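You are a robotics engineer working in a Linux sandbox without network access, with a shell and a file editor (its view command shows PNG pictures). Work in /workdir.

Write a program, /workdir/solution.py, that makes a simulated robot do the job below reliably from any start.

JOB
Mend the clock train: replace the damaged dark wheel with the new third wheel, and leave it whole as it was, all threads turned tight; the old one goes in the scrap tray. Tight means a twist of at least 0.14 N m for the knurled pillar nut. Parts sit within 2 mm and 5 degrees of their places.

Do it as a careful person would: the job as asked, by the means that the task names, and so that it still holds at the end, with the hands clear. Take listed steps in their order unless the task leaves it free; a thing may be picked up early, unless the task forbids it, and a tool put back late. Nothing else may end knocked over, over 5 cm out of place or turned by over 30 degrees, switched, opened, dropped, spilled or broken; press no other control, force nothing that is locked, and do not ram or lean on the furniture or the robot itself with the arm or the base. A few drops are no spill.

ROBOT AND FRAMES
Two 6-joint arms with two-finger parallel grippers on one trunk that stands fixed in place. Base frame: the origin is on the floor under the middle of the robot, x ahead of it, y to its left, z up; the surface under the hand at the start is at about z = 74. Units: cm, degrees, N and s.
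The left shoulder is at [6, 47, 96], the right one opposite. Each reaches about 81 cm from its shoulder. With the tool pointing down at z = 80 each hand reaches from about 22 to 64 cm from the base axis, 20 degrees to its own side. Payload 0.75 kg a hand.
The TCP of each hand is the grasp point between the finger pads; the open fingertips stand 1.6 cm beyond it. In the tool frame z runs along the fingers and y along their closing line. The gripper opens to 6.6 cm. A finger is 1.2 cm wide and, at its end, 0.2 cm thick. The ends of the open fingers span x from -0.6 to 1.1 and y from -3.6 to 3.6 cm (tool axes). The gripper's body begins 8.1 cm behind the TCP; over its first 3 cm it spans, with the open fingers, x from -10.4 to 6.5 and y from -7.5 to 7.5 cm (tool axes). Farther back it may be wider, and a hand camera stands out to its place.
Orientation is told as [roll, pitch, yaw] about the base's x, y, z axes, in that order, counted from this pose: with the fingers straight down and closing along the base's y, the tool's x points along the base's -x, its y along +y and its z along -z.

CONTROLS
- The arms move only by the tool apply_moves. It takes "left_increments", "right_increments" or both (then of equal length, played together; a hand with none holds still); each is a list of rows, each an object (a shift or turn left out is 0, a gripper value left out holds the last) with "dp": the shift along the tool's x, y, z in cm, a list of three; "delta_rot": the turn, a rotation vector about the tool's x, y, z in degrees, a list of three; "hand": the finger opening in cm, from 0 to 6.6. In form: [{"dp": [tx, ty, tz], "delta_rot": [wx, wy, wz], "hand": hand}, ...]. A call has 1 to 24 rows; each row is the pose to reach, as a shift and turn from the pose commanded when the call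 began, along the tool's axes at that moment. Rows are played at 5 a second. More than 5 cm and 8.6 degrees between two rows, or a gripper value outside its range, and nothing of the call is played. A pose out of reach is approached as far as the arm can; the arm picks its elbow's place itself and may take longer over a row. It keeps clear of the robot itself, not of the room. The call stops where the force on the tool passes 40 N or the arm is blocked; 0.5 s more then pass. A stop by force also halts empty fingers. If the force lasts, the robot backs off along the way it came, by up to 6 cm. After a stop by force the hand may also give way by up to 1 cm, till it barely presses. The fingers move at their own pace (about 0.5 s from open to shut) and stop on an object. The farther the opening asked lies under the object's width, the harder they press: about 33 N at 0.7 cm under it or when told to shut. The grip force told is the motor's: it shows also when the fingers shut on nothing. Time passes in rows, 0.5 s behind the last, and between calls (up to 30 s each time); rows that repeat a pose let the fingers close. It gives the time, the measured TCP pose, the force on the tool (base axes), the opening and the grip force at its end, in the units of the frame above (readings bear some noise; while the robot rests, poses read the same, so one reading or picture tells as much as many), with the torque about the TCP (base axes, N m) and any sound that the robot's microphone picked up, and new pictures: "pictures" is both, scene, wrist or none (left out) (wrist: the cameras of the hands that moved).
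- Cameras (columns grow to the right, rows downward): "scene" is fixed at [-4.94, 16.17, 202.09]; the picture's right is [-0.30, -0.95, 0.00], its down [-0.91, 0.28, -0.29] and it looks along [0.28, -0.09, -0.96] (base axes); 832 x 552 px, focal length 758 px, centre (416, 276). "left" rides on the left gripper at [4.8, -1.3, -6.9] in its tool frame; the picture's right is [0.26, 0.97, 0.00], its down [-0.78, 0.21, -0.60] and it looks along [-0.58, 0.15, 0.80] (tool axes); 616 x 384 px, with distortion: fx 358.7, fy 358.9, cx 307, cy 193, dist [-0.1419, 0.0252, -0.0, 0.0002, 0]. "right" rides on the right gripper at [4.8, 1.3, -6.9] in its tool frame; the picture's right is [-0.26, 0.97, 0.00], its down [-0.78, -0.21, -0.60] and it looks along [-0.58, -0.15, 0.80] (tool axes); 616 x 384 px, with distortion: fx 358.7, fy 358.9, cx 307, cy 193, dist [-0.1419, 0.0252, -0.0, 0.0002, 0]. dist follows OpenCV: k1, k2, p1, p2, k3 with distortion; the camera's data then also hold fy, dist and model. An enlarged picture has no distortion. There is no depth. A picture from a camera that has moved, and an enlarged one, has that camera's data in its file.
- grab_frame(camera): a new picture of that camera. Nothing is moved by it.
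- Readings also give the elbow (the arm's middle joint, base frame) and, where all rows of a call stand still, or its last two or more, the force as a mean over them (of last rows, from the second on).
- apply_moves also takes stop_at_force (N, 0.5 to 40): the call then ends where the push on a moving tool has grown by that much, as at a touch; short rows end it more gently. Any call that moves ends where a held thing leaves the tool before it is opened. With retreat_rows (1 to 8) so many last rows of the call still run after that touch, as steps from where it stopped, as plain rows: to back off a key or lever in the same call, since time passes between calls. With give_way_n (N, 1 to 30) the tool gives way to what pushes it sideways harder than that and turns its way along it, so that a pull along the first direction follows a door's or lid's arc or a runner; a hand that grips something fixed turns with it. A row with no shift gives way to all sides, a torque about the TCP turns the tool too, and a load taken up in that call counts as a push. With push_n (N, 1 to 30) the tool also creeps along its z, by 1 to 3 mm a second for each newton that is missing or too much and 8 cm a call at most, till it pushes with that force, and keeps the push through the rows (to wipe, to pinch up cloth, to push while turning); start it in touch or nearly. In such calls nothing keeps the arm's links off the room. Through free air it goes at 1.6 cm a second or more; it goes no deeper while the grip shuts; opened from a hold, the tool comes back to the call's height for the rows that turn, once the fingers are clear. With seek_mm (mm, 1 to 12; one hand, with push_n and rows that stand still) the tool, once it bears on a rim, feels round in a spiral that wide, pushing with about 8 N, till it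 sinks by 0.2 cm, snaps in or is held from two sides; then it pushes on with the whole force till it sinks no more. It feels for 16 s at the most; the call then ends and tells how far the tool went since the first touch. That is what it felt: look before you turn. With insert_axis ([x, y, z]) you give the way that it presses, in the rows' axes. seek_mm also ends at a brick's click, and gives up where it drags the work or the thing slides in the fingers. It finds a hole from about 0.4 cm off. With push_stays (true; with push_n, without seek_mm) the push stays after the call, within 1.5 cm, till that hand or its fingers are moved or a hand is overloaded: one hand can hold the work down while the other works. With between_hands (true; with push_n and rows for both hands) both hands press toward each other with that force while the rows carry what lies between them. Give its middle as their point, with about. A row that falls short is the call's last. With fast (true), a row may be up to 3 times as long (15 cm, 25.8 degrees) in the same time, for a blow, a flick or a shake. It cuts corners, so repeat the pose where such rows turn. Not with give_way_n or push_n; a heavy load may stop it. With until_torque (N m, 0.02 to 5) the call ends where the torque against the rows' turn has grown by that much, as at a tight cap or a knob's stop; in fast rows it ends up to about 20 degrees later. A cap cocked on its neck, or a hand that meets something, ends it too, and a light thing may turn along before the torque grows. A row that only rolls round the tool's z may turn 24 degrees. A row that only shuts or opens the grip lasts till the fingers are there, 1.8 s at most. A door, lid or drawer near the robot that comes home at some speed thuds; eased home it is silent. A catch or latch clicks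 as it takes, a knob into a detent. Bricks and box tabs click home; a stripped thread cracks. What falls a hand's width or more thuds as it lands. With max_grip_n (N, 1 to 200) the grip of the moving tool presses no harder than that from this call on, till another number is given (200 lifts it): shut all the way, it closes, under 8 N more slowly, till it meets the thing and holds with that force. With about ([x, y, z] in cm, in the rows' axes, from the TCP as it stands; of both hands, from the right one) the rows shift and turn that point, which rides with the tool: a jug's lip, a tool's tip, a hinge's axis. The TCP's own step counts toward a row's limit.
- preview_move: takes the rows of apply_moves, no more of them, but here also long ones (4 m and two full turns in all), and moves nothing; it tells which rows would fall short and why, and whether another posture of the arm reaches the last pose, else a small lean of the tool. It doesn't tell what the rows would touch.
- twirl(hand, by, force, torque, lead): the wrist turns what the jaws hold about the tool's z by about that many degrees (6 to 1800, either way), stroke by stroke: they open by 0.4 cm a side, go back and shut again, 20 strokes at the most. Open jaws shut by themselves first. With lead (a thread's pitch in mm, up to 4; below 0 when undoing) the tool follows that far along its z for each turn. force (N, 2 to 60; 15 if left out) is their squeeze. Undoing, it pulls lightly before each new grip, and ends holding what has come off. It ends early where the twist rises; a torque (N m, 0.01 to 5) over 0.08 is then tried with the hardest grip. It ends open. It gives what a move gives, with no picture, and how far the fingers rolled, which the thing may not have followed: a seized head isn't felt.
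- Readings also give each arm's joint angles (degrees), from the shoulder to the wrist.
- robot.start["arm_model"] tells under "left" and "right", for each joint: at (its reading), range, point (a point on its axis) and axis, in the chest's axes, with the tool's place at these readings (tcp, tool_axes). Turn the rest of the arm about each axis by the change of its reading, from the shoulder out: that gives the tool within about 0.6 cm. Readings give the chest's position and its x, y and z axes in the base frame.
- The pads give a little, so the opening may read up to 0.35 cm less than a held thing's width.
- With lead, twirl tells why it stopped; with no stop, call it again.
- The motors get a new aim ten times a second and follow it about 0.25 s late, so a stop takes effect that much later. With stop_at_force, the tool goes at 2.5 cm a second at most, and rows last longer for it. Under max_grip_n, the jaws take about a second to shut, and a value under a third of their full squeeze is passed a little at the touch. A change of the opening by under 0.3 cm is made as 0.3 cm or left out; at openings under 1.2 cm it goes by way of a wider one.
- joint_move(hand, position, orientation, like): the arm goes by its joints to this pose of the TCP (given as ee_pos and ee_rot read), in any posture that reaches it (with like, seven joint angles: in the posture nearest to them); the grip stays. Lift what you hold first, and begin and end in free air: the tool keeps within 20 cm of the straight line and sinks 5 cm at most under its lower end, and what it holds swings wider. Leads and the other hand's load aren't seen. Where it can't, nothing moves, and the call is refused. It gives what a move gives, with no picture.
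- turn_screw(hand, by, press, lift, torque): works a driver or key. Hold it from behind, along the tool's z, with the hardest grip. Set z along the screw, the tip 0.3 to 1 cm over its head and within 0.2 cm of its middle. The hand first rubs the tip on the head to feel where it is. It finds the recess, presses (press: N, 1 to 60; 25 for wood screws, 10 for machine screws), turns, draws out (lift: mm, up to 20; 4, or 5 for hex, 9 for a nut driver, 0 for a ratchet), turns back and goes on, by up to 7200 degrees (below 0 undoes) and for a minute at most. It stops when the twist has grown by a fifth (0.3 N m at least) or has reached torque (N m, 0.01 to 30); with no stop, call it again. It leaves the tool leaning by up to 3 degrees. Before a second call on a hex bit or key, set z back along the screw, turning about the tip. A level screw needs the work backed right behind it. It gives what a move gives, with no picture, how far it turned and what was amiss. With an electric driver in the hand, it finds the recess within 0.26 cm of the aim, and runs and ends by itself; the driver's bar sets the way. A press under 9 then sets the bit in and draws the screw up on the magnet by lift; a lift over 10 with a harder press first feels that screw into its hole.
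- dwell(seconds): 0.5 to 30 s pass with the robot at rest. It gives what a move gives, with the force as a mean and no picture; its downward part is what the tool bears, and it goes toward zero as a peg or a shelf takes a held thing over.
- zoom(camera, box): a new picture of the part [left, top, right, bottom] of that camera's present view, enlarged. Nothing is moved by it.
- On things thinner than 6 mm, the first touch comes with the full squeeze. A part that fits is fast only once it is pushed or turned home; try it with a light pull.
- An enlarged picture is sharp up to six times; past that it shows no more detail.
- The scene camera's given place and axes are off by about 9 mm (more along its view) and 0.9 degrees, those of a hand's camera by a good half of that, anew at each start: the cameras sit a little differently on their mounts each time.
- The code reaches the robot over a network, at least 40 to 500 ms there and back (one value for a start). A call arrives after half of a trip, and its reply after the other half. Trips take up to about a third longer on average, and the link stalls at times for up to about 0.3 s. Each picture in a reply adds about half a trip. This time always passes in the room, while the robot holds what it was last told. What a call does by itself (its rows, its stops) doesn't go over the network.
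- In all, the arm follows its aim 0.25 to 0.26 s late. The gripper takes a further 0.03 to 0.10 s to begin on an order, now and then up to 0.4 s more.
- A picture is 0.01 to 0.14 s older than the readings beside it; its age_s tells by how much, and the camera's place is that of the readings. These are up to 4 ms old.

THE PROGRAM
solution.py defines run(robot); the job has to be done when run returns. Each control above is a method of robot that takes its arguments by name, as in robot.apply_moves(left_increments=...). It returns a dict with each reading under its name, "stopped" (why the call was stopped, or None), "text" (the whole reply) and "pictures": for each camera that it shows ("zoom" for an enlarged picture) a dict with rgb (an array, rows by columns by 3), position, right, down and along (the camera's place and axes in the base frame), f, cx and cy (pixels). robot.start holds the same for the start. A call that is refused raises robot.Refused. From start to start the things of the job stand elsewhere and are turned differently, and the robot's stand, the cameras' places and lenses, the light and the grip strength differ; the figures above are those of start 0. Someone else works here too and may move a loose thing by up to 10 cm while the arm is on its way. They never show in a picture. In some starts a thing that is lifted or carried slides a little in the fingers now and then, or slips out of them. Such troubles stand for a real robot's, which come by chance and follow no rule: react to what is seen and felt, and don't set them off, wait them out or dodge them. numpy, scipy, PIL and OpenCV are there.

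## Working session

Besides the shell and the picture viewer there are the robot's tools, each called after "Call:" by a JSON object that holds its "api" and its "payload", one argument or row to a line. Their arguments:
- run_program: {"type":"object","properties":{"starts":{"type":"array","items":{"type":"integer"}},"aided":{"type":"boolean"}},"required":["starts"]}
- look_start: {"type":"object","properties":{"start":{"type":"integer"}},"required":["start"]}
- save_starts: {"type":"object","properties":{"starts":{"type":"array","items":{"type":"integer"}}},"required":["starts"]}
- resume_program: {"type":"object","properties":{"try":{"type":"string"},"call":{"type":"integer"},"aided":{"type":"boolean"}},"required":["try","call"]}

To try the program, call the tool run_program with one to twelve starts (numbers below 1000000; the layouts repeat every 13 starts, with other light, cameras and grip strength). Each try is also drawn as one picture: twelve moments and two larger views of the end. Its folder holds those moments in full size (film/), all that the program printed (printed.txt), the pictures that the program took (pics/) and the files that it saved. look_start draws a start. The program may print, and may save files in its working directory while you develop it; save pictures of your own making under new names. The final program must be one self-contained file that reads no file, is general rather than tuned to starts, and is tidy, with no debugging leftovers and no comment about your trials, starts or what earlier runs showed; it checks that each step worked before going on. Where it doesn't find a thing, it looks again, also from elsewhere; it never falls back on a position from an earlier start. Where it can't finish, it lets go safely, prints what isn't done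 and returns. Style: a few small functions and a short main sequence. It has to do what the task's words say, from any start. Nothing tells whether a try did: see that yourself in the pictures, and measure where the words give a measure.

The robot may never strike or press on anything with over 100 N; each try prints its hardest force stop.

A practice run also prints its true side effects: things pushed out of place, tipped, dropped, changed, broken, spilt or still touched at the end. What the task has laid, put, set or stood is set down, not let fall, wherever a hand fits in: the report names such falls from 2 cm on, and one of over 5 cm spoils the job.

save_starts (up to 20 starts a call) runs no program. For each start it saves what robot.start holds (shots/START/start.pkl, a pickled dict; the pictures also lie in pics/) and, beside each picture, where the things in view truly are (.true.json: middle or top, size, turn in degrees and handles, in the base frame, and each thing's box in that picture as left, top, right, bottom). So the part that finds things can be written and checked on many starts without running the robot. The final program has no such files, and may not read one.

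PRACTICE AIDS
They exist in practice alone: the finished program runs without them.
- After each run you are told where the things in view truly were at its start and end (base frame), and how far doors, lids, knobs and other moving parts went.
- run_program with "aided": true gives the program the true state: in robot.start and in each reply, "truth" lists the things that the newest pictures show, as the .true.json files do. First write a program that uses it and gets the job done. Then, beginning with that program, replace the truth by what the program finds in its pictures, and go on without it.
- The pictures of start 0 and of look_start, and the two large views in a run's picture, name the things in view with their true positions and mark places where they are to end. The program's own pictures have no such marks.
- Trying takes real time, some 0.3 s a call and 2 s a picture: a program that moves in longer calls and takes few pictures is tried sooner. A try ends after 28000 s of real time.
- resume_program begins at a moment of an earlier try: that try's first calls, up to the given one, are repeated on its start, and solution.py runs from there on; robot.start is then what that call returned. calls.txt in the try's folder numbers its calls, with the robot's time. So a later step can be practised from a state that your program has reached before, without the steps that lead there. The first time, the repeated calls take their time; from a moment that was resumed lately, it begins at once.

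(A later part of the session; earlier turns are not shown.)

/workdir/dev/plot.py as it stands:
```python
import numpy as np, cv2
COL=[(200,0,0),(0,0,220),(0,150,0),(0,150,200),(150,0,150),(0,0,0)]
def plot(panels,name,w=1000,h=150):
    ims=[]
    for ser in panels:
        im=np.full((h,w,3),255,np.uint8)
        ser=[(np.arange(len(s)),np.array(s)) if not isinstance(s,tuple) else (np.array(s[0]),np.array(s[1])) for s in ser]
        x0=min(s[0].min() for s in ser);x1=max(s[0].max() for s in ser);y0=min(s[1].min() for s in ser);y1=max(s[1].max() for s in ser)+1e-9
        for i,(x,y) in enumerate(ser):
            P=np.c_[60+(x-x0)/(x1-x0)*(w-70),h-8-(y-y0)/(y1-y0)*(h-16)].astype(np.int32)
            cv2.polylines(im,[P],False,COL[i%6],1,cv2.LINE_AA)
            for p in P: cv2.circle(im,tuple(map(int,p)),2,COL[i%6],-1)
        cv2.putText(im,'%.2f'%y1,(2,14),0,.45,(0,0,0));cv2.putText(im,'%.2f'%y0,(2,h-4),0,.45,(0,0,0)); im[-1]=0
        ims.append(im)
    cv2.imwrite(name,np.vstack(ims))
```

```bash
cd /workdir && wc -l src/* dev/* && cat src/10_geom.py src/20_vision.py
```

```text
   89 src/10_geom.py
  213 src/20_vision.py
   62 src/30_shapes.py
  265 src/40_hand.py
   12 dev/an1.py
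   10 dev/an2.py
    1 dev/ba1.pkl
   47 dev/ba1.py
   46 dev/base0.py
    6 dev/build.py
    2 dev/cams5.pkl
   20 dev/env.py
   20 dev/fing1.py
   21 dev/fing2.py
   23 dev/fing3.py
   28 dev/kin0.py
   11 dev/kin1.py
   11 dev/mont.py
   47 dev/mov1.py
   15 dev/plot.py
   11 dev/rect.py
   16 dev/t1.py
   24 dev/t2.py
   14 dev/t3.py
   42 dev/t4.py
   61 dev/t_common.py
 1117 total
"""Mends the clock train: changes the damaged third wheel for the new one.

Units are cm, degrees and N. Poses are 4 x 4 matrices. The hands find their true place by fitting the
outlines of the movement, of their own fingers and of the part that they hold to their camera's picture.
"""
import cv2
import numpy as np
from scipy.optimize import least_squares
from scipy.spatial.transform import Rotation

UP = np.array([0., 0., 1.])
TOOL_DOWN = np.diag([-1., 1., -1.])


class Failed(Exception):
    """A step did not work."""


# ---------------------------------------------------------------- geometry

def frame(rotation=np.eye(3), position=(0, 0, 0)):
    pose = np.eye(4)
    pose[:3, :3], pose[:3, 3] = rotation, position
    return pose


def turn(vector):
    return Rotation.from_rotvec(vector, degrees=True).as_matrix()


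def turn_of(rotation):
    return Rotation.from_matrix(rotation).as_rotvec(degrees=True)


def inverse(pose):
    return frame(pose[:3, :3].T, -pose[:3, :3].T @ pose[:3, 3])


def carry(pose, points):
    return np.asarray(points, float) @ pose[:3, :3].T + pose[:3, 3]


def unit(vector):
    return np.asarray(vector, float) / np.linalg.norm(vector)


def heading(degrees):
    return np.array([np.cos(np.radians(degrees)), np.sin(np.radians(degrees)), 0.])


def bearing(vector):
    return np.degrees(np.arctan2(vector[1], vector[0]))


def wrap(degrees):
    return (degrees + 180) % 360 - 180


def angle(a, b):
    return np.degrees(np.arccos(np.clip(unit(a) @ unit(b), -1, 1)))


def shifted(pose, shift):
    return frame(pose[:3, :3], pose[:3, 3] + shift)


def nudged(pose, change):
    """The pose shifted by change[:3] and turned about its own origin by change[3:6]."""
    return frame(turn(change[3:6]) @ pose[:3, :3], pose[:3, 3] + change[:3])


def swung(pose, point, vector):
    """The pose turned about a point."""
    return frame(turn(vector), point - turn(vector) @ point) @ pose


def difference(goal, pose):
    """The change that nudges the pose to the goal."""
    return np.r_[goal[:3, 3] - pose[:3, 3], turn_of(goal[:3, :3] @ pose[:3, :3].T)]


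def tool_pose(position, yaw, lean):
    """Closing line level; the fingers lean from straight down toward the yaw's direction."""
    return frame(turn(UP * yaw) @ turn([0, -lean, 0]) @ TOOL_DOWN, position)


def ramp(value, low, high):
    return np.clip((value - low) / (high - low), 0, 1)


# ---------------------------------------------------------------- pictures and outline fitting

class View:
    """A picture without distortion, with its camera's pose as read."""

    def __init__(self, picture):
        self.rgb = picture['rgb'].astype(np.float32)
        self.valid = np.ones(self.rgb.shape[:2], np.uint8)
        self.f = float(picture['f'])
        self.centre = np.array([picture['cx'], picture['cy']]) - .5
        axes = np.c_[picture['right'], picture['down'], picture['along']]
        self.pose = frame(Rotation.from_matrix(axes).as_matrix(), picture['position'])
        if 'dist' in picture:
            self.straighten(picture)

    def straighten(self, picture):
        lens = np.array([[self.f, 0, self.centre[0]], [0, picture['fy'], self.centre[1]], [0, 0, 1]])
        margin = np.array([40, 24])
        self.centre = self.centre + margin
        plain = np.array([[self.f, 0, self.centre[0]], [0, self.f, self.centre[1]], [0, 0, 1]])
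        size = tuple(int(n) for n in self.rgb.shape[1::-1] + 2 * margin)
        maps = cv2.initUndistortRectifyMap(lens, np.array(picture['dist'], float), None, plain, size, cv2.CV_32FC1)
        self.rgb = cv2.remap(self.rgb, *maps, cv2.INTER_CUBIC, borderMode=cv2.BORDER_REPLICATE).clip(0, 255)
        self.valid = cv2.remap(self.valid, *maps, cv2.INTER_NEAREST)

    def pixels(self, points):
        """Where points given in the camera's frame appear."""
        return points[..., :2] / np.maximum(points[..., 2:], .5) * self.f + self.centre

    def ray(self, pixel):
        return np.r_[(np.asarray(pixel) - self.centre) / self.f, 1]


def sample(image, pixels):
    """The image's values at an array of pixel places; 0 outside it."""
    flat = pixels.reshape(-1, 2).astype(np.float32)
    grid = np.resize(flat, (len(flat) // 1000 + 1, 1000, 2))
    values = cv2.remap(image, grid, None, cv2.INTER_LINEAR)
    return values.reshape(-1, *image.shape[2:])[:len(flat)].reshape(pixels.shape[:-1] + image.shape[2:])


def likeness(rgb, material):
    """How much each colour looks like the material, from 0 to 1."""
    red, green, blue = np.moveaxis(np.log(rgb + 4), -1, 0)
    warm, yellow, light = red - green - .03, green - blue - .04, rgb.max(-1)
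    tint = np.hypot(warm, yellow)
    if material == 'mat':
        return ramp(warm, -.06, -.16)
    if material == 'wood':
        return ramp(warm, -.1, .05)
    if material == 'red':
        return ramp(warm, .45, .65) * ramp(yellow, .45, .3)
    if material == 'brass':
        glare = ramp(light, 195, 225) * ramp(warm, .17, .1) * ramp(yellow, .13, .22)
        return np.maximum(ramp(yellow, .36, .55) * ramp(light, 35, 60), glare)
    if material == 'steel':
        return ramp(tint, .3, .16) * ramp(warm, -.17, -.09) * ramp(light, 55, 95)
    return ramp(tint, .22, .12) * ramp(light, 125, 85)


class Shape:
    """Convex solids, each a material and its corners. A solid hides those before it in the list.

    One with the material None only hides.
    """

    def __init__(self, solids):
        self.solids = solids
        self.points = np.vstack([corners for _, corners in solids])
        self.ends = np.cumsum([0] + [len(corners) for _, corners in solids])

    def __add__(self, other):
        return Shape(self.solids + other.solids)

    def moved(self, pose):
        return Shape([(material, carry(pose, corners)) for material, corners in self.solids])

    def ghost(self):
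        return Shape([(None, corners) for _, corners in self.solids])

    def reversed(self):
        return Shape(self.solids[::-1])


def paint(mask, pixels, margin):
    hull = cv2.convexHull(pixels.clip(-5000, 5000).round().astype(np.int32))
    cv2.fillConvexPoly(mask, hull, 1)
    if margin:
        cv2.polylines(mask, [hull], True, 1, 2 * margin)


def cover(view, shape, margin=3):
    """A mask of what a shape, given in the camera's frame, hides."""
    mask = np.zeros_like(view.valid)
    for _, corners in shape.solids:
        paint(mask, view.pixels(corners), margin)
    return mask


class Outline:
    """Probes along the visible outline of a shape whose corners appear at the given pixels."""

    def __init__(self, view, shape, pixels, hidden=None, spacing=4):
        blocked = 1 - cv2.erode(view.valid, np.ones((7, 7), np.uint8), borderValue=0)
        if hidden is not None:
            blocked |= hidden
        rows, self.materials = [np.zeros((0, 4))], [material for material, _ in shape.solids]
        for index in reversed(range(len(shape.solids))):
            own = pixels[shape.ends[index]:shape.ends[index + 1]]
            if self.materials[index]:
                rows.append(self.probes(own, shape.ends[index], index, blocked, spacing))
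            paint(blocked, own, 2)
        rows = np.vstack(rows)
        self.first, self.second, self.solid = rows[:, :3].astype(int).T
        self.share = rows[:, 3:]
        along = pixels[self.second] - pixels[self.first]
        self.along = along / np.linalg.norm(along, axis=1, keepdims=True)
        self.normal = self.along[:, ::-1] * [1, -1]

    @staticmethod
    def probes(own, offset, index, blocked, spacing):
        first = cv2.convexHull(own.astype(np.float32), returnPoints=False)[:, 0]
        second = np.roll(first, -1)
        run = np.r_[0, np.cumsum(np.linalg.norm(own[second] - own[first], axis=1))]
        steps = np.linspace(0, run[-1], int(np.clip(run[-1] / spacing, 16, 1500)), endpoint=False)
        side = np.searchsorted(run, steps, 'right').clip(1, len(first)) - 1
        share = (steps - run[side]) / np.maximum(np.diff(run)[side], 1e-9)
        at = own[first[side]] + share[:, None] * (own[second[side]] - own[first[side]])
        free = sample(1 - blocked, at) > 0
        return np.c_[first[side] + offset, second[side] + offset, np.full(len(side), index), share][free]

    def at(self, pixels):
        return pixels[self.first] * (1 - self.share) + pixels[self.second] * self.share

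    def likeness(self, colours):
        """For colours in rows, one row a probe: their likeness to that probe's material."""
        result = np.zeros(colours.shape[:-1])
        for index in np.unique(self.solid):
            result[self.solid == index] = likeness(colours[self.solid == index], self.materials[index])
        return result


def find_edges(view, outline, pixels, reach):
    """For each probe, the best edge within reach along its normal, and how sure it is."""
    at = outline.at(pixels)
    steps = np.arange(-reach - 3, reach + 4)
    line = at[:, None] + steps[:, None] * outline.normal[:, None]
    colours = np.mean([sample(view.rgb, line + side * outline.along[:, None]) for side in (-1, 0, 1)], 0)
    like = outline.likeness(colours)
    slope = np.linalg.norm(colours[:, 2:] - colours[:, :-2], axis=2) / (colours[:, 1:-1].max(2) + 60)
    inner, outer = np.maximum(like[:, :-6], like[:, 1:-5]), np.minimum(like[:, 6:], like[:, 5:-1])
    peak = (slope[:, 2:-2] >= slope[:, 1:-3]) & (slope[:, 2:-2] >= slope[:, 3:-1])
    score = np.minimum(slope[:, 2:-2], .4) * peak * (inner - outer).clip(0) * sample(view.valid, line[:, 6:])
    best = np.argmax(score * (1 - .5 * (steps[3:-3] / reach) ** 2), 1)
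    row = np.arange(len(at))
    before, here, after = (slope[row, best + k] for k in (1, 2, 3))
    fine = ((before - after) / np.minimum(2 * (before + after - 2 * here), -1e-6)).clip(-.5, .5)
    return at + (best - reach + fine)[:, None] * outline.normal, ramp(score[row, best], .01, .08)


class Fit:
    """Fits parameters to outlines. Each term is (view, shape, corners(parameters) in the camera, hidden mask).

    spread is how far each parameter may lie from 0. After the fit, support is the share of the outline
    that lies on edges, count their number and doubt the parameters' covariance.
    """

    def __init__(self, terms, spread, start=None, reaches=(10, 6, 3, 3)):
        self.terms, self.spread = terms, np.asarray(spread, float)
        self.x = np.zeros(len(spread)) if start is None else np.array(start, float)
        for reach in reaches:
            self.matches = [self.match(term, reach) for term in terms]
            self.solve(max(.7, reach / 5))
        sure = np.concatenate([sure for _, _, sure in self.matches])
        self.count = float(np.sum(sure * (np.abs(self.misses(self.x)) < 1.5)))
        self.support = self.count / max(len(sure), 1)

    def match(self, term, reach):
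        view, shape, corners, hidden = term
        pixels = view.pixels(corners(self.x))
        outline = Outline(view, shape, pixels, hidden)
        return (outline, *find_edges(view, outline, pixels, reach))

    def misses(self, x):
        return np.concatenate([np.sum((outline.at(view.pixels(corners(x))) - edges) * outline.normal, 1)
                               for (view, _, corners, _), (outline, edges, _) in zip(self.terms, self.matches)])

    def solve(self, tolerance):
        sure = np.concatenate([sure for _, _, sure in self.matches])
        prior, misses = np.diag(self.spread ** -2), self.misses(self.x)
        slopes = np.array([(self.misses(self.x + step) - misses) / 1e-4 for step in np.eye(len(self.x)) * 1e-4]).T
        for _ in range(6):
            weighted = slopes.T * (.15 * sure / (1 + (misses / tolerance) ** 2) / tolerance ** 2)
            self.doubt = np.linalg.inv(weighted @ slopes + prior)
            self.x = self.x - self.doubt @ (weighted @ misses + prior @ self.x)
            misses = self.misses(self.x)


def best_slide(view, shape, pixels, hidden, reach, step=4):
    """The slide across the picture that lays a shape's outline best on its materials' borders, and its score."""
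    outline = Outline(view, shape, pixels, hidden, spacing=8)
    if len(outline.solid) < 10:
        return np.zeros(2), 0.
    steps = np.arange(-reach, reach + 1, step)
    slides = np.stack(np.meshgrid(steps, steps), -1).reshape(-1, 2)
    at = outline.at(pixels)[:, None] + slides
    inner, outer = (at + side * step * outline.normal[:, None] for side in (-1, 1))
    seen = sample(view.valid, inner) * sample(view.valid, outer)
    score = (outline.likeness(sample(view.rgb, inner)) - outline.likeness(sample(view.rgb, outer))) * seen
    score = cv2.GaussianBlur(score.mean(0).reshape(len(steps), -1), (3, 3), .7).ravel()
    return slides[score.argmax()], score.max()
```

```bash
cd /workdir && cat src/30_shapes.py src/40_hand.py
```

```text
# ---------------------------------------------------------------- what the things look like
# The movement's frame: x along the train from the barrel to the escape wheel, z up from the table top.
# A loose part's frame has its origin in the middle of its underside (a wheel's: at its lower pivot's end).

TABLE = 74.0
PLATE_TOP, WHEEL_SEAT, BRIDGE_SEAT, NUT_SEAT = 2.2, 1.6, 7.6, 8.0
PILLARS = (-8.7, 8.7)
ARBORS = {'barrel': -4.2, 'centre': -.476, 'third': 2.747, 'escape': 5.58}
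DISCS = {'barrel': (3.1, .7, 2.5), 'centre': (2.6, 2.8, 3.05), 'third': (2.2, 3.5, 3.75), 'escape': (1.65, 4.2, 4.45)}
CORNERS = [(a, b) for a in (-1, 1) for b in (-1, 1)]
FINGERTIP = np.array([.25, 0, 1.6])


def cylinder(radius, low, high, x=0., y=0., sides=24):
    around = np.linspace(0, 2 * np.pi, sides, endpoint=False)
    ring = np.c_[x + radius * np.cos(around), y + radius * np.sin(around)]
    return np.vstack([np.c_[ring, np.full(sides, z)] for z in (low, high)])


def slab(half_x, half_y, rounding, low, high):
    return np.vstack([cylinder(rounding, low, high, a * (half_x - rounding), b * (half_y - rounding))
                      for a, b in CORNERS])


def fingers_shape(gap):
    """The last 3 cm of both fingers, in the tool's frame; what lies behind only hides."""
    solids = []
    for side in (-1, 1):
        tip = [(x, y, 1.6) for x in (-.25, .75) for y in (0, .15)]
        rear = [(-1.07, .17, -1.4), (1.3, .17, -1.4), (-1.07, 1.33, -1.4), (1.42, 1.33, -1.4)]
        root = [(x, y, z) for x in (-1.3, 1.6) for y in (0, 1.7) for z in (-1.1, -2.5)]
        root += [(x, y, -4.5) for x in (-2.3, 2.2) for y in (0, 3)]
        for material, corners in (('black', tip + rear), (None, root)):
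            solids.append((material, (np.array(corners) + [0, gap / 2, 0]) * [1, side, 1]))
    return Shape(solids)


def bridge_shape():
    jewels = [('steel', cylinder(.38, .4, .41, x)) for x in ARBORS.values()]
    return Shape([('brass', slab(9.7, 1, .99, 0, .4))] + jewels)


def nut_shape():
    return Shape([(None, cylinder(.65, 0, .3)), ('steel', cylinder(1.08, .3, 1.25))])


def movement_shape(fitted):
    """The movement with those of 'third', 'escape', 'bridge' and the nuts (named by their x) that are fitted."""
    solids = [('wood', slab(11.2, 5.48, .15, 0, 1))]
    solids += [('steel', cylinder(.36, 1.15, 1.16, a * 10.4, b * 4.7)) for a, b in CORNERS]
    solids += [('brass', slab(10, 4.2, 1, 1.8, PLATE_TOP))]
    solids += [('steel', cylinder(.36, PLATE_TOP, PLATE_TOP + .01, a * 8.6, b * 3)) for a, b in CORNERS]
    for name in [name for name in ARBORS if name in fitted | {'barrel', 'centre'}]:
        radius, low, high = DISCS[name]
        solids += [(None, cylinder(radius, WHEEL_SEAT + low, WHEEL_SEAT + high, ARBORS[name])),
                   (None, cylinder(.35, PLATE_TOP, 8.2, ARBORS[name]))]
    solids += [(None, cylinder(.7, PLATE_TOP, 8.6, x)) for x in PILLARS]
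    if 'bridge' in fitted:
        solids += bridge_shape().moved(frame(position=UP * BRIDGE_SEAT)).solids
    return Shape(solids + [(None, cylinder(1.15, NUT_SEAT, 9.8, x)) for x in PILLARS if x in fitted])


# ---------------------------------------------------------------- the arms

MOVING_JOINTS = [0, 1, 3, 4, 5, 6]


class Chain:
    """An arm's kinematics, from the model that the robot gives."""

    def __init__(self, start, side):
        model = start['arm_model'][side]
        chest = frame(np.array(start['chest axes']).T, start['chest position'])
        self.at, self.limits = (np.array(model[key], float)[MOVING_JOINTS] for key in ('at', 'range'))
        self.points = carry(chest, model['point'])[MOVING_JOINTS]
        self.axes = np.array([unit(chest[:3, :3] @ model['axis'][j]) for j in MOVING_JOINTS])
        self.tool = chest @ frame(Rotation.from_matrix(np.array(model['tool_axes']).T).as_matrix(), model['tcp'])
        self.shoulder = self.points[1]
        self.arm_length = sum(np.linalg.norm(self.points[b] - self.points[a]) for a, b in ((1, 2), (2, 4)))
        self.hand_length = np.linalg.norm(self.tool[:3, 3] - self.points[4])

    def forward(self, joints):
        """The tool's pose, and its change (as nudged takes it) for a degree of each joint."""
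        pose, points, axes = np.eye(4), [], []
        for point, axis, rotation in zip(self.points, self.axes, turn(self.axes * (joints - self.at)[:, None])):
            points.append(carry(pose, point))
            axes.append(pose[:3, :3] @ axis)
            pose = pose @ frame(rotation, point - rotation @ point)
        pose = pose @ self.tool
        return pose, np.c_[np.radians(np.cross(axes, pose[:3, 3] - points)), axes].T

    def slack(self, pose):
        """How much farther the arm could stretch toward the wrist's place."""
        return self.arm_length - np.linalg.norm(pose[:3, 3] - self.hand_length * pose[:3, 2] - self.shoulder)

    def solve(self, goal, joints):
        """Joint angles near the given ones that reach the goal, or None."""
        if self.slack(goal) < .02:
            return None
        joints = np.array(joints, float)
        for _ in range(60):
            pose, slopes = self.forward(joints)
            miss = difference(goal, pose)
            if np.abs(miss).max() < 1e-3:
                joints[5] = wrap(joints[5])
                inside = np.all((joints > self.limits[:, 0] + 3) & (joints < self.limits[:, 1] - 3))
                return joints if inside else None
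            step = np.linalg.solve(slopes.T @ slopes + 1e-7 * np.eye(6), slopes.T @ miss)
            joints += step * min(1, 25 / np.abs(step).max())
            joints[2] = max(joints[2], 3)
        return None


class Hand:
    """One arm with its gripper and camera.

    The readings are off, so their error is learnt from pictures of the movement: joint offsets, a shift
    of the base, and a rest that holds only near the last picture. The joints stick, so each is aimed beyond
    its goal by the lag that it has shown in that direction.
    """
    ERROR_SPREAD = np.r_[1.5, 1.5, 1.5, 3, 3, 3, .7, .7, .4, .07, .07, .07, .25, .25, .25]

    def __init__(self, robot, side):
        self.robot, self.side = robot, side
        self.chain = Chain(robot.start, side)
        self.error, self.error_doubt = np.zeros(15), np.diag(self.ERROR_SPREAD ** 2)
        self.lag = np.array([[-.29, -1.8, -.85, -.1, -.08, -.25], [.29, -.45, -.15, .1, .08, .25]])
        self.take(robot.start)
        self.aim = None
        self.last_sight = self.reading
        self.mount = inverse(self.reading) @ View(robot.start['pictures'][side]).pose
        self.load = None

    def take(self, reply):
        value = {key[len(self.side) + 1:]: item for key, item in reply.items() if key.startswith(self.side + '_')}
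        self.reply = reply
        self.reading = frame(Rotation.from_euler('xyz', value['ee_rot'], degrees=True).as_matrix() @ TOOL_DOWN,
                             value['ee_pos'])
        self.gap, self.squeeze = value['finger_gap'], value['grasp_force']
        self.force, self.torque = np.array(value['wrist_force']), np.array(value['ft_torque'])
        joints = np.array(value['joint angles'])[MOVING_JOINTS]
        finer = self.chain.solve(self.reading, joints)
        self.joints = joints if finer is None or np.abs(finer - joints).max() > 1 else finer

    def error_map(self, joints):
        return np.c_[self.chain.forward(joints)[1], np.eye(6)[:, :3], np.eye(6)]

    @property
    def pose(self):
        """Where the tool truly is."""
        return nudged(self.reading, self.error_map(self.joints) @ self.error)

    @property
    def camera(self):
        return self.pose @ self.mount

    def joints_for(self, goal, near=None):
        """The joint readings at which the tool is truly at the goal, or None."""
        joints = self.joints if near is None else near
        for _ in range(3):
            if joints is not None:
                joints = self.chain.solve(nudged(goal, -self.error_map(joints) @ self.error), joints)
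        return joints

    def doubt_here(self):
        """Lets the local part of the error fade with the way gone since the last picture."""
        gone = difference(self.reading, self.last_sight)
        keep = np.r_[np.ones(9), np.full(6, .9 * np.exp(-np.linalg.norm(gone / [8, 8, 8, 30, 30, 30])))]
        self.error = self.error * keep
        self.error_doubt = self.error_doubt * np.outer(keep, keep) + np.diag((1 - keep ** 2) * self.ERROR_SPREAD ** 2)
        self.last_sight = self.reading
        slopes = self.error_map(self.joints)
        return slopes @ self.error_doubt @ slopes.T

    def learn(self, change, doubt):
        """Takes in that the tool was seen at nudged(self.pose, change)."""
        slopes = self.error_map(self.joints)
        gain = self.error_doubt @ slopes.T @ np.linalg.inv(slopes @ self.error_doubt @ slopes.T + doubt)
        self.error = self.error + gain @ change
        self.error_doubt = self.error_doubt - gain @ slopes @ self.error_doubt

    def jump(self, pose):
        """Goes to a pose as read, which makes the commanded pose known."""
        angles = Rotation.from_matrix(pose[:3, :3] @ TOOL_DOWN).as_euler('xyz', degrees=True)
        self.take(self.robot.joint_move(hand=self.side, position=pose[:3, 3].tolist(), orientation=angles.tolist()))
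        self.aim = self.chain.solve(pose, self.joints)

    def play(self, aims, gap=None, **options):
        """Commands a row for each set of joint angles; tells whether all were played."""
        for first in range(0, len(aims), 24):
            back, rows = inverse(self.chain.forward(self.aim)[0]), []
            for aim in aims[first:first + 24]:
                step = back @ self.chain.forward(aim)[0]
                rows.append({'dp': step[:3, 3].tolist(), 'delta_rot': turn_of(step[:3, :3]).tolist()})
                if gap is not None:
                    rows[-1]['hand'] = float(gap)
            self.take(self.robot.apply_moves(**{self.side + '_increments': rows}, **options))
            if self.reply['stopped']:
                self.aim = self.joints + self.lag.mean(0)
                return False
            self.aim = aim
        return True

    def aim_at(self, joints, before):
        """What to command to get from one set of joint angles to another."""
        return joints + self.lag.mean(0) + np.clip((joints - before) / .03, -1, 1) * (self.lag[1] - self.lag[0]) / 2

    def note_lag(self, before, ways):
        """Learns from the joints that were to move in free air, each up (1) or down (-1)."""
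        for j in np.flatnonzero(ways):
            edge = int(ways[j] > 0)
            change = self.aim[j] - self.joints[j] - self.lag[edge, j]
            if (self.joints[j] - before[j]) * ways[j] > .1 or change * ways[j] > 0 or j > 2:
                self.lag[edge, j] += .35 * np.clip(change, -.6, .6)
                self.lag[1 - edge, j] += (.35 if j > 2 else .15) * np.clip(change, -.6, .6)

    def follow(self, path, speed=2.5, free=True, **options):
        """Goes through a list of joint angles, by speed cm a row."""
        aims, before = [], self.joints
        for joints in path:
            span = np.abs(joints - before).max()
            probes = [self.chain.forward(q)[0] for q in np.linspace(before, joints, int(span / 10) + 2)]
            steps = np.array([difference(b, a) for a, b in zip(probes, probes[1:])])
            size = np.maximum(np.linalg.norm(steps[:, :3], axis=1) / speed,
                              np.linalg.norm(steps[:, 3:], axis=1) / min(5.5, 4 * speed))
            count = max(1, int(np.ceil(size.max() * len(size))))
            aims += [self.aim_at(q, q - joints + before) for q in np.linspace(before, joints, count + 1)[1:]]
            before = joints
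        before = self.joints
        last_leg = path[-1] - ([before] + list(path))[-2]
        done = self.play(aims + aims[-1:], **options)
        if done and free:
            self.note_lag(before, np.sign(last_leg) * (np.abs(last_leg) > .3))
        return done

    def line(self, goal, **options):
        """Goes straight to a true pose."""
        start, path = self.pose, [self.joints]
        way = difference(goal, start)
        count = int(max(np.linalg.norm(way[:3]) / 2, np.linalg.norm(way[3:]) / 8)) + 1
        for share in np.arange(1, count + 1) / count:
            path.append(self.joints_for(nudged(start, way * share), path[-1]))
            if path[-1] is None:
                raise Failed('a place is out of reach')
        return self.follow(path[1:], **options)

    def settle(self, goal, point=FINGERTIP, across=.06, height=.12, tries=10, free=True):
        """Brings a point of the tool to its place in the goal pose; the wrist takes up what the arm cannot."""
        target = carry(goal, point)
        for attempt in range(tries):
            pose = self.pose
            miss = np.r_[target - carry(pose, point), difference(goal, pose)[3:]]
            if np.linalg.norm(miss[:2]) < across and abs(miss[2]) < height and np.linalg.norm(miss[3:]) < 1.5:
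                return True
            slopes = self.chain.forward(self.joints)[1]
            slopes[:3] += np.radians(np.cross(slopes[3:].T, pose[:3, :3] @ point)).T
            step = self.best_step(slopes, miss, np.array([across / 3, across / 3, height, .7, .7, .7]))
            before = self.joints
            if not self.play([self.aim_at(before + step, before)]):
                return False
            if free:
                self.note_lag(before, np.sign(step))
        return False

    @staticmethod
    def best_step(slopes, miss, tolerance):
        """The joint step that best cancels a miss, leaving out the joints that would have too little to do."""
        least, used = np.array([.15, .15, .25, 0, 0, .3]), np.ones(6, bool)
        while True:
            step = np.zeros(6)
            step[used] = np.linalg.lstsq(slopes[:, used] / tolerance[:, None], miss / tolerance, rcond=None)[0]
            idle = used & (np.abs(step) < least)
            if not idle.any():
                return step
            used[np.argmax(np.where(idle, 1 - np.abs(step) / (least + 1e-9), -1))] = False

    def grip(self, gap, force=200):
        self.play([self.aim] * 3, gap, max_grip_n=force)

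    def picture(self):
        return View(self.robot.grab_frame(camera=self.side)['pictures'][self.side])

    def hidden(self, view):
        """What the fingers and their load hide of a picture of this hand."""
        shape = fingers_shape(self.gap) + self.load if self.load else fingers_shape(self.gap)
        return cover(view, shape.moved(inverse(self.mount)), 4)

    def find_mount(self, views):
        """Finds how the camera sits, from the open fingers in its pictures."""
        shape, given = fingers_shape(self.gap), self.mount
        trials = []
        for depth in np.arange(-1.5, 1.6, .3):
            mount = shifted(given, given[:3, 2] * depth)
            points = carry(inverse(mount), shape.points)
            for view in views:
                slide, score = best_slide(view, shape, view.pixels(points), None, 64)
                trials.append((score, given[:3, 2] * depth - given[:3, :2] @ slide / view.f * points[0, 2]))
        terms = [(view, shape, lambda x: carry(inverse(nudged(given, x)), shape.points), None) for view in views]
        fits = [Fit(terms, [.6] * 3 + [.35] * 3, np.r_[shift, 0, 0, 0], (16, 10, 5, 3, 3))
                for _, shift in sorted(trials, key=lambda trial: -trial[0])[:4]]
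        best = max(fits, key=lambda fit: fit.support)
        if best.support > .6:
            self.mount = nudged(given, best.x)
        return best.support > .6

    def sight(self, view, shape):
        """Corrects the tool's place from a picture of a shape that stands in the room."""
        spread = np.sqrt(np.diag(self.doubt_here())) + [.08, .08, .08, .3, .3, .3]
        pose, hidden = self.pose, self.hidden(view)

        def corners(x):
            return carry(inverse(nudged(pose, x) @ self.mount), shape.points)

        fit = Fit([(view, shape, corners, hidden)], spread, reaches=(8, 5, 3, 3))
        if fit.support < .5 or spread[3:].max() > 1.5:
            slide, _ = best_slide(view, shape, view.pixels(corners(np.zeros(6))), hidden, 48)
            swing = self.camera[:3, :2] @ np.degrees([slide[1], -slide[0]]) / view.f
            start = difference(swung(pose, self.camera[:3, 3], swing), pose)
            wide = Fit(fit.terms, spread + [.3, .3, .3, 1, 1, 1], start, (20, 12, 8, 5, 3, 3))
            fit = max(fit, wide, key=lambda each: each.count)
        self.fit = fit
        if fit.support < .35 or fit.count < 40:
            return False
        self.learn(fit.x, fit.doubt + np.diag([.01, .01, .01, .03, .03, .03]) ** 2)
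        return True
```

```bash
cd /workdir && cat dev/t_common.py dev/t4.py dev/env.py dev/build.py; ls runs runs/009_start5
```

```text
import pickle, time
np.set_printoptions(precision=2, suppress=True, linewidth=200)
def truth_of(r, name): return [t for t in r.get('truth', []) if t['name'] == name]
def true_movement(robot):
    b = truth_of(robot.start, 'train bridge')[0]
    return frame(turn(UP * b['yaw']), b['centre'][:2] + [74])
def save(name, im): cv2.imwrite(name + '.png', np.asarray(im).astype(np.uint8)[..., ::-1])
def draw(fit,k=0):
    view,shape,corners,hidden=fit.terms[k]; o,e,s=fit.matches[k]
    im=view.rgb.astype(np.uint8).copy(); at=o.at(view.pixels(corners(fit.x)))
    m=np.abs(np.sum((at-e)*o.normal,1))
    for p,ss,mm in zip(at,s,m):
        cv2.circle(im,tuple(np.round(p*8).astype(int).tolist()),8,(0,255,0) if ss>.5 and mm<1.5 else (255,0,0) if ss>.5 else (0,80,255),-1,cv2.LINE_AA,3)
    return im
KEEP=[]
def keep(tag, h, view, **k):
    KEEP.append(dict(tag=tag, side=h.side, rgb=view.rgb.astype(np.uint8), valid=view.valid, f=view.f, centre=view.centre, vpose=view.pose, pose=h.pose, mount=h.mount, gap=h.gap, **k))
    pickle.dump(KEEP, open('keep.pkl','wb'))
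def look(h, M, fitted, tag='look'):
    v = h.picture(); ok = h.sight(v, movement_shape(fitted).moved(M))
    print(tag, ok, 'x', h.fit.x, 'sup %.2f n %d' % (h.fit.support, h.fit.count), 'sd', np.sqrt(np.diag(h.fit.doubt)))
    keep(tag, h, v); return v
def state(h, tag=''):
    print(tag, 't', h.reply['time'], 'tip', carry(h.pose, FINGERTIP), 'gap', h.gap, h.squeeze, 'F', h.force, 'T', h.torque, 'lag', h.aim - h.joints, h.reply['stopped'] or '', [l for l in h.reply['text'].split('\n') if not l.startswith(('left', 'right', 'chest', 'time'))] or '')
def at_tip(p, yaw, lean, point=FINGERTIP):
    T = tool_pose(p, yaw, lean); return shifted(T, -T[:3, :3] @ point)
ALL = {'third', 'escape', 'bridge', *PILLARS}
def begin(robot, side='right'):
    M = true_movement(robot); h = Hand(robot, side)
    v0 = View(robot.start['pictures'][side])
    h.jump(h.reading)
    c = M[:3, 3]; az = bearing(c - h.chain.shoulder)
    T = tool_pose(c - heading(az) * 6 + UP * 20, az - 20, 0)
    while h.joints_for(T) is None: T = shifted(T, -heading(az))
    h.follow([h.joints_for(T)])
    v1 = h.picture()
    print('mount', h.find_mount([v0, v1]), h.mount[:3, 3])
    look(h, M, ALL)
    return M, h
class Count:
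    def __init__(s, robot, n=0): s.__dict__.update(r=robot, n=n, start=robot.start, Refused=robot.Refused)
    def __getattr__(s, k):
        f = getattr(s.r, k)
        def g(**kw):
            s.n += 1; r = f(**kw); s.last = r; return r
        return g
class Pk(pickle.Pickler):
    def persistent_id(s, o):
        if isinstance(o, Count): return 'robot'
        if isinstance(o, Fit): return 'none'
        if isinstance(o, type) and o.__name__ in globals() and globals()[o.__name__] is o and o.__module__ == Hand.__module__: return 'cls:' + o.__name__
def checkpoint(robot, name, obj):
    with open(name + '.ck', 'wb') as f: Pk(f).dump((robot.n, obj))
    print('CHECKPOINT', name, 'call', robot.n)
def restore(robot, path):
    class U(pickle.Unpickler):
        def persistent_load(s, i): return robot if i == 'robot' else None if i == 'none' else globals()[i[4:]]
    robot.n, obj = U(open('/workdir/runs/' + path + '.ck', 'rb')).load(); return obj
def tr(h, *names):
    r = h.robot.last
    print('   truth', [(t['name'][:6], t['centre'], t['yaw'], t['tilt']) for t in r.get('truth', []) if any(n in t['name'] for n in names) and 'centre' in t])
def swing(h, p, lean, y0, y1, P, step, rise=0):
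    n = int(np.ceil(abs(y1 - y0) / step)); path = [h.joints]
    for k in range(n + 1):
        path.append(h.joints_for(at_tip(p + UP * rise * k / n, y0 + (y1 - y0) * k / n, lean, P), path[-1]))
    return path[1:]
def aims_of(h, path): return [h.aim_at(b, b - (b - a) * (np.abs(b - a) > .12)) for a, b in zip(path, path[1:])]
def unscrew(h, M, x, fitted, lean, half, maxn):
    P = np.array([0, 0, 1.6]) if lean == 0 else np.array([.25, 0, 1.25])
    p = carry(M, [x, 0, 8.45 if lean == 0 else 8.9]); az = bearing(p - h.chain.shoulder)
    if h.gap != 3.4:
        G = at_tip(p, az, lean, P); h.follow([h.joints_for(shifted(G, UP * 2))], gap=3.4); look(h, M, fitted)
        h.line(G, speed=1); h.settle(G, P, across=.1)
    step = 24 if lean == 0 else 12
    bias = np.zeros(3); at = az; turned = 0
    for i in range(maxn):
        p1 = p + UP * min(turned / 3600, .9)
        path = swing(h, p1 + bias, lean, at, az - half, P, step)
        h.play([path[0] + h.lag.mean(0)], fast=True); h.play([h.aim], 3.4)
        A = aims_of(h, path); h.play(A + A[-1:], 3.4, fast=True)
        e = p1 - carry(h.pose, P); bias += .5 * e
        path = swing(h, p1 + bias, lean, az - half, az + half, P, step, half / 1800)
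        A = aims_of(h, path); up = h.joints_for(at_tip(p1 + bias + UP * .8, az + half, lean, P), path[-1])
        h.play([h.aim] * 2 + A + [h.aim_at(up, path[-1])] * 2, 0, fast=True); at = az + half; turned += 2 * half
        print(i, 'open err', -e, 'end', carry(h.pose, P) - p, h.gap, h.force, h.torque, h.reply['time'], h.reply['stopped'])
        if i % 2: h.robot.grab_frame(camera=h.side); tr(h, 'nut')
        if carry(h.pose, P)[2] - p1[2] > .55: print('free'); return True
def park(h, M, xy, z, P=FINGERTIP):
    h.line(shifted(h.pose, UP * 3), speed=1); keep('held', h, h.picture())
    p = carry(M, [*xy, z]); az = bearing(p - h.chain.shoulder); G = at_tip(p, az, 0)
    h.follow([h.joints_for(shifted(G, UP * 11))]); h.line(shifted(G, UP * 1)); h.line(shifted(G, UP * -.1), speed=.3); state(h, 'down'); h.grip(3.6)
    h.line(shifted(G, UP * 4)); keep('parked', h, h.picture()); tr(h, 'nut'); h.line(shifted(G, UP * 11))
def run(robot):
    robot = Count(robot); M, h = begin(robot)
    unscrew(h, M, 8.7, ALL, 0, 160, 14); park(h, M, (13, -11), .6)
    checkpoint(robot, 'nut1', (M, h))
    unscrew(h, M, -8.7, ALL - {8.7}, 35, 50, 4)
    h.grip(3.5); h.line(shifted(h.pose, UP * 3))
    h.follow([h.joints_for(tool_pose([35, -25, 95], 0, 0))])
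    M, g = begin(robot, 'left')
    unscrew(g, M, -8.7, ALL - {8.7}, 0, 160, 14); park(g, M, (-12, -9), .6)
    g.follow([g.joints_for(tool_pose([30, 25, 95], 0, 0))])
    checkpoint(robot, 'nut2', (M, h, g))
import sys,pickle,json,glob,time
sys.path.insert(0,'/workdir/dev')
import build
exec(compile(build.src,'sol','exec'))
from mont import mont
from plot import plot
np.set_printoptions(precision=2,suppress=True,linewidth=200)
def draw(fit,k=0,z=1):
    view,shape,corners,hidden=fit.terms[k]; o,e,s=fit.matches[k]
    im=cv2.resize(view.rgb.astype(np.uint8),None,fx=z,fy=z,interpolation=cv2.INTER_CUBIC); at=o.at(view.pixels(corners(fit.x)))
    m=np.abs(np.sum((at-e)*o.normal,1))
    for p,ss,mm in zip(at,s,m):
        cv2.circle(im,tuple(np.round(((p+.5)*z-.5)*8).astype(int).tolist()),8,(0,255,0) if ss>.5 and mm<1.5 else (255,0,0) if ss>.5 else (0,80,255),-1,cv2.LINE_AA,3)
    return im
def wire(view,shape,z=1,im=None):
    if im is None: im=cv2.resize(view.rgb.astype(np.uint8),None,fx=z,fy=z,interpolation=cv2.INTER_CUBIC)
    for m,c in shape.solids:
        h=cv2.convexHull((((view.pixels(c)+.5)*z-.5).clip(-5000,5000)*8).astype(np.int32)); cv2.polylines(im,[h],True,(0,255,255),1,cv2.LINE_AA,3)
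    return im
def rpose(r,h): return frame(Rotation.from_euler('xyz',r[h+'_ee_rot'],degrees=True).as_matrix()@TOOL_DOWN,r[h+'_ee_pos'])
import glob,sys
files=sorted(glob.glob('/workdir/src/*.py'))
src=''.join(open(f).read() for f in files)
if __name__=='__main__':
    extra=''.join('\n'+open(f).read() for f in sys.argv[1:])
    open('/workdir/solution.py','w').write(src.rstrip()+'\n'+extra)
runs:
002_start1
003_start1
004_start5
005_start5
006_start2
007_start2
007_start5
008_start5
009_start5

runs/009_start5:
calls.txt
film
film.png
keep.pkl
nut1.ck
nut2.ck
pics
printed.txt
solution.py
```

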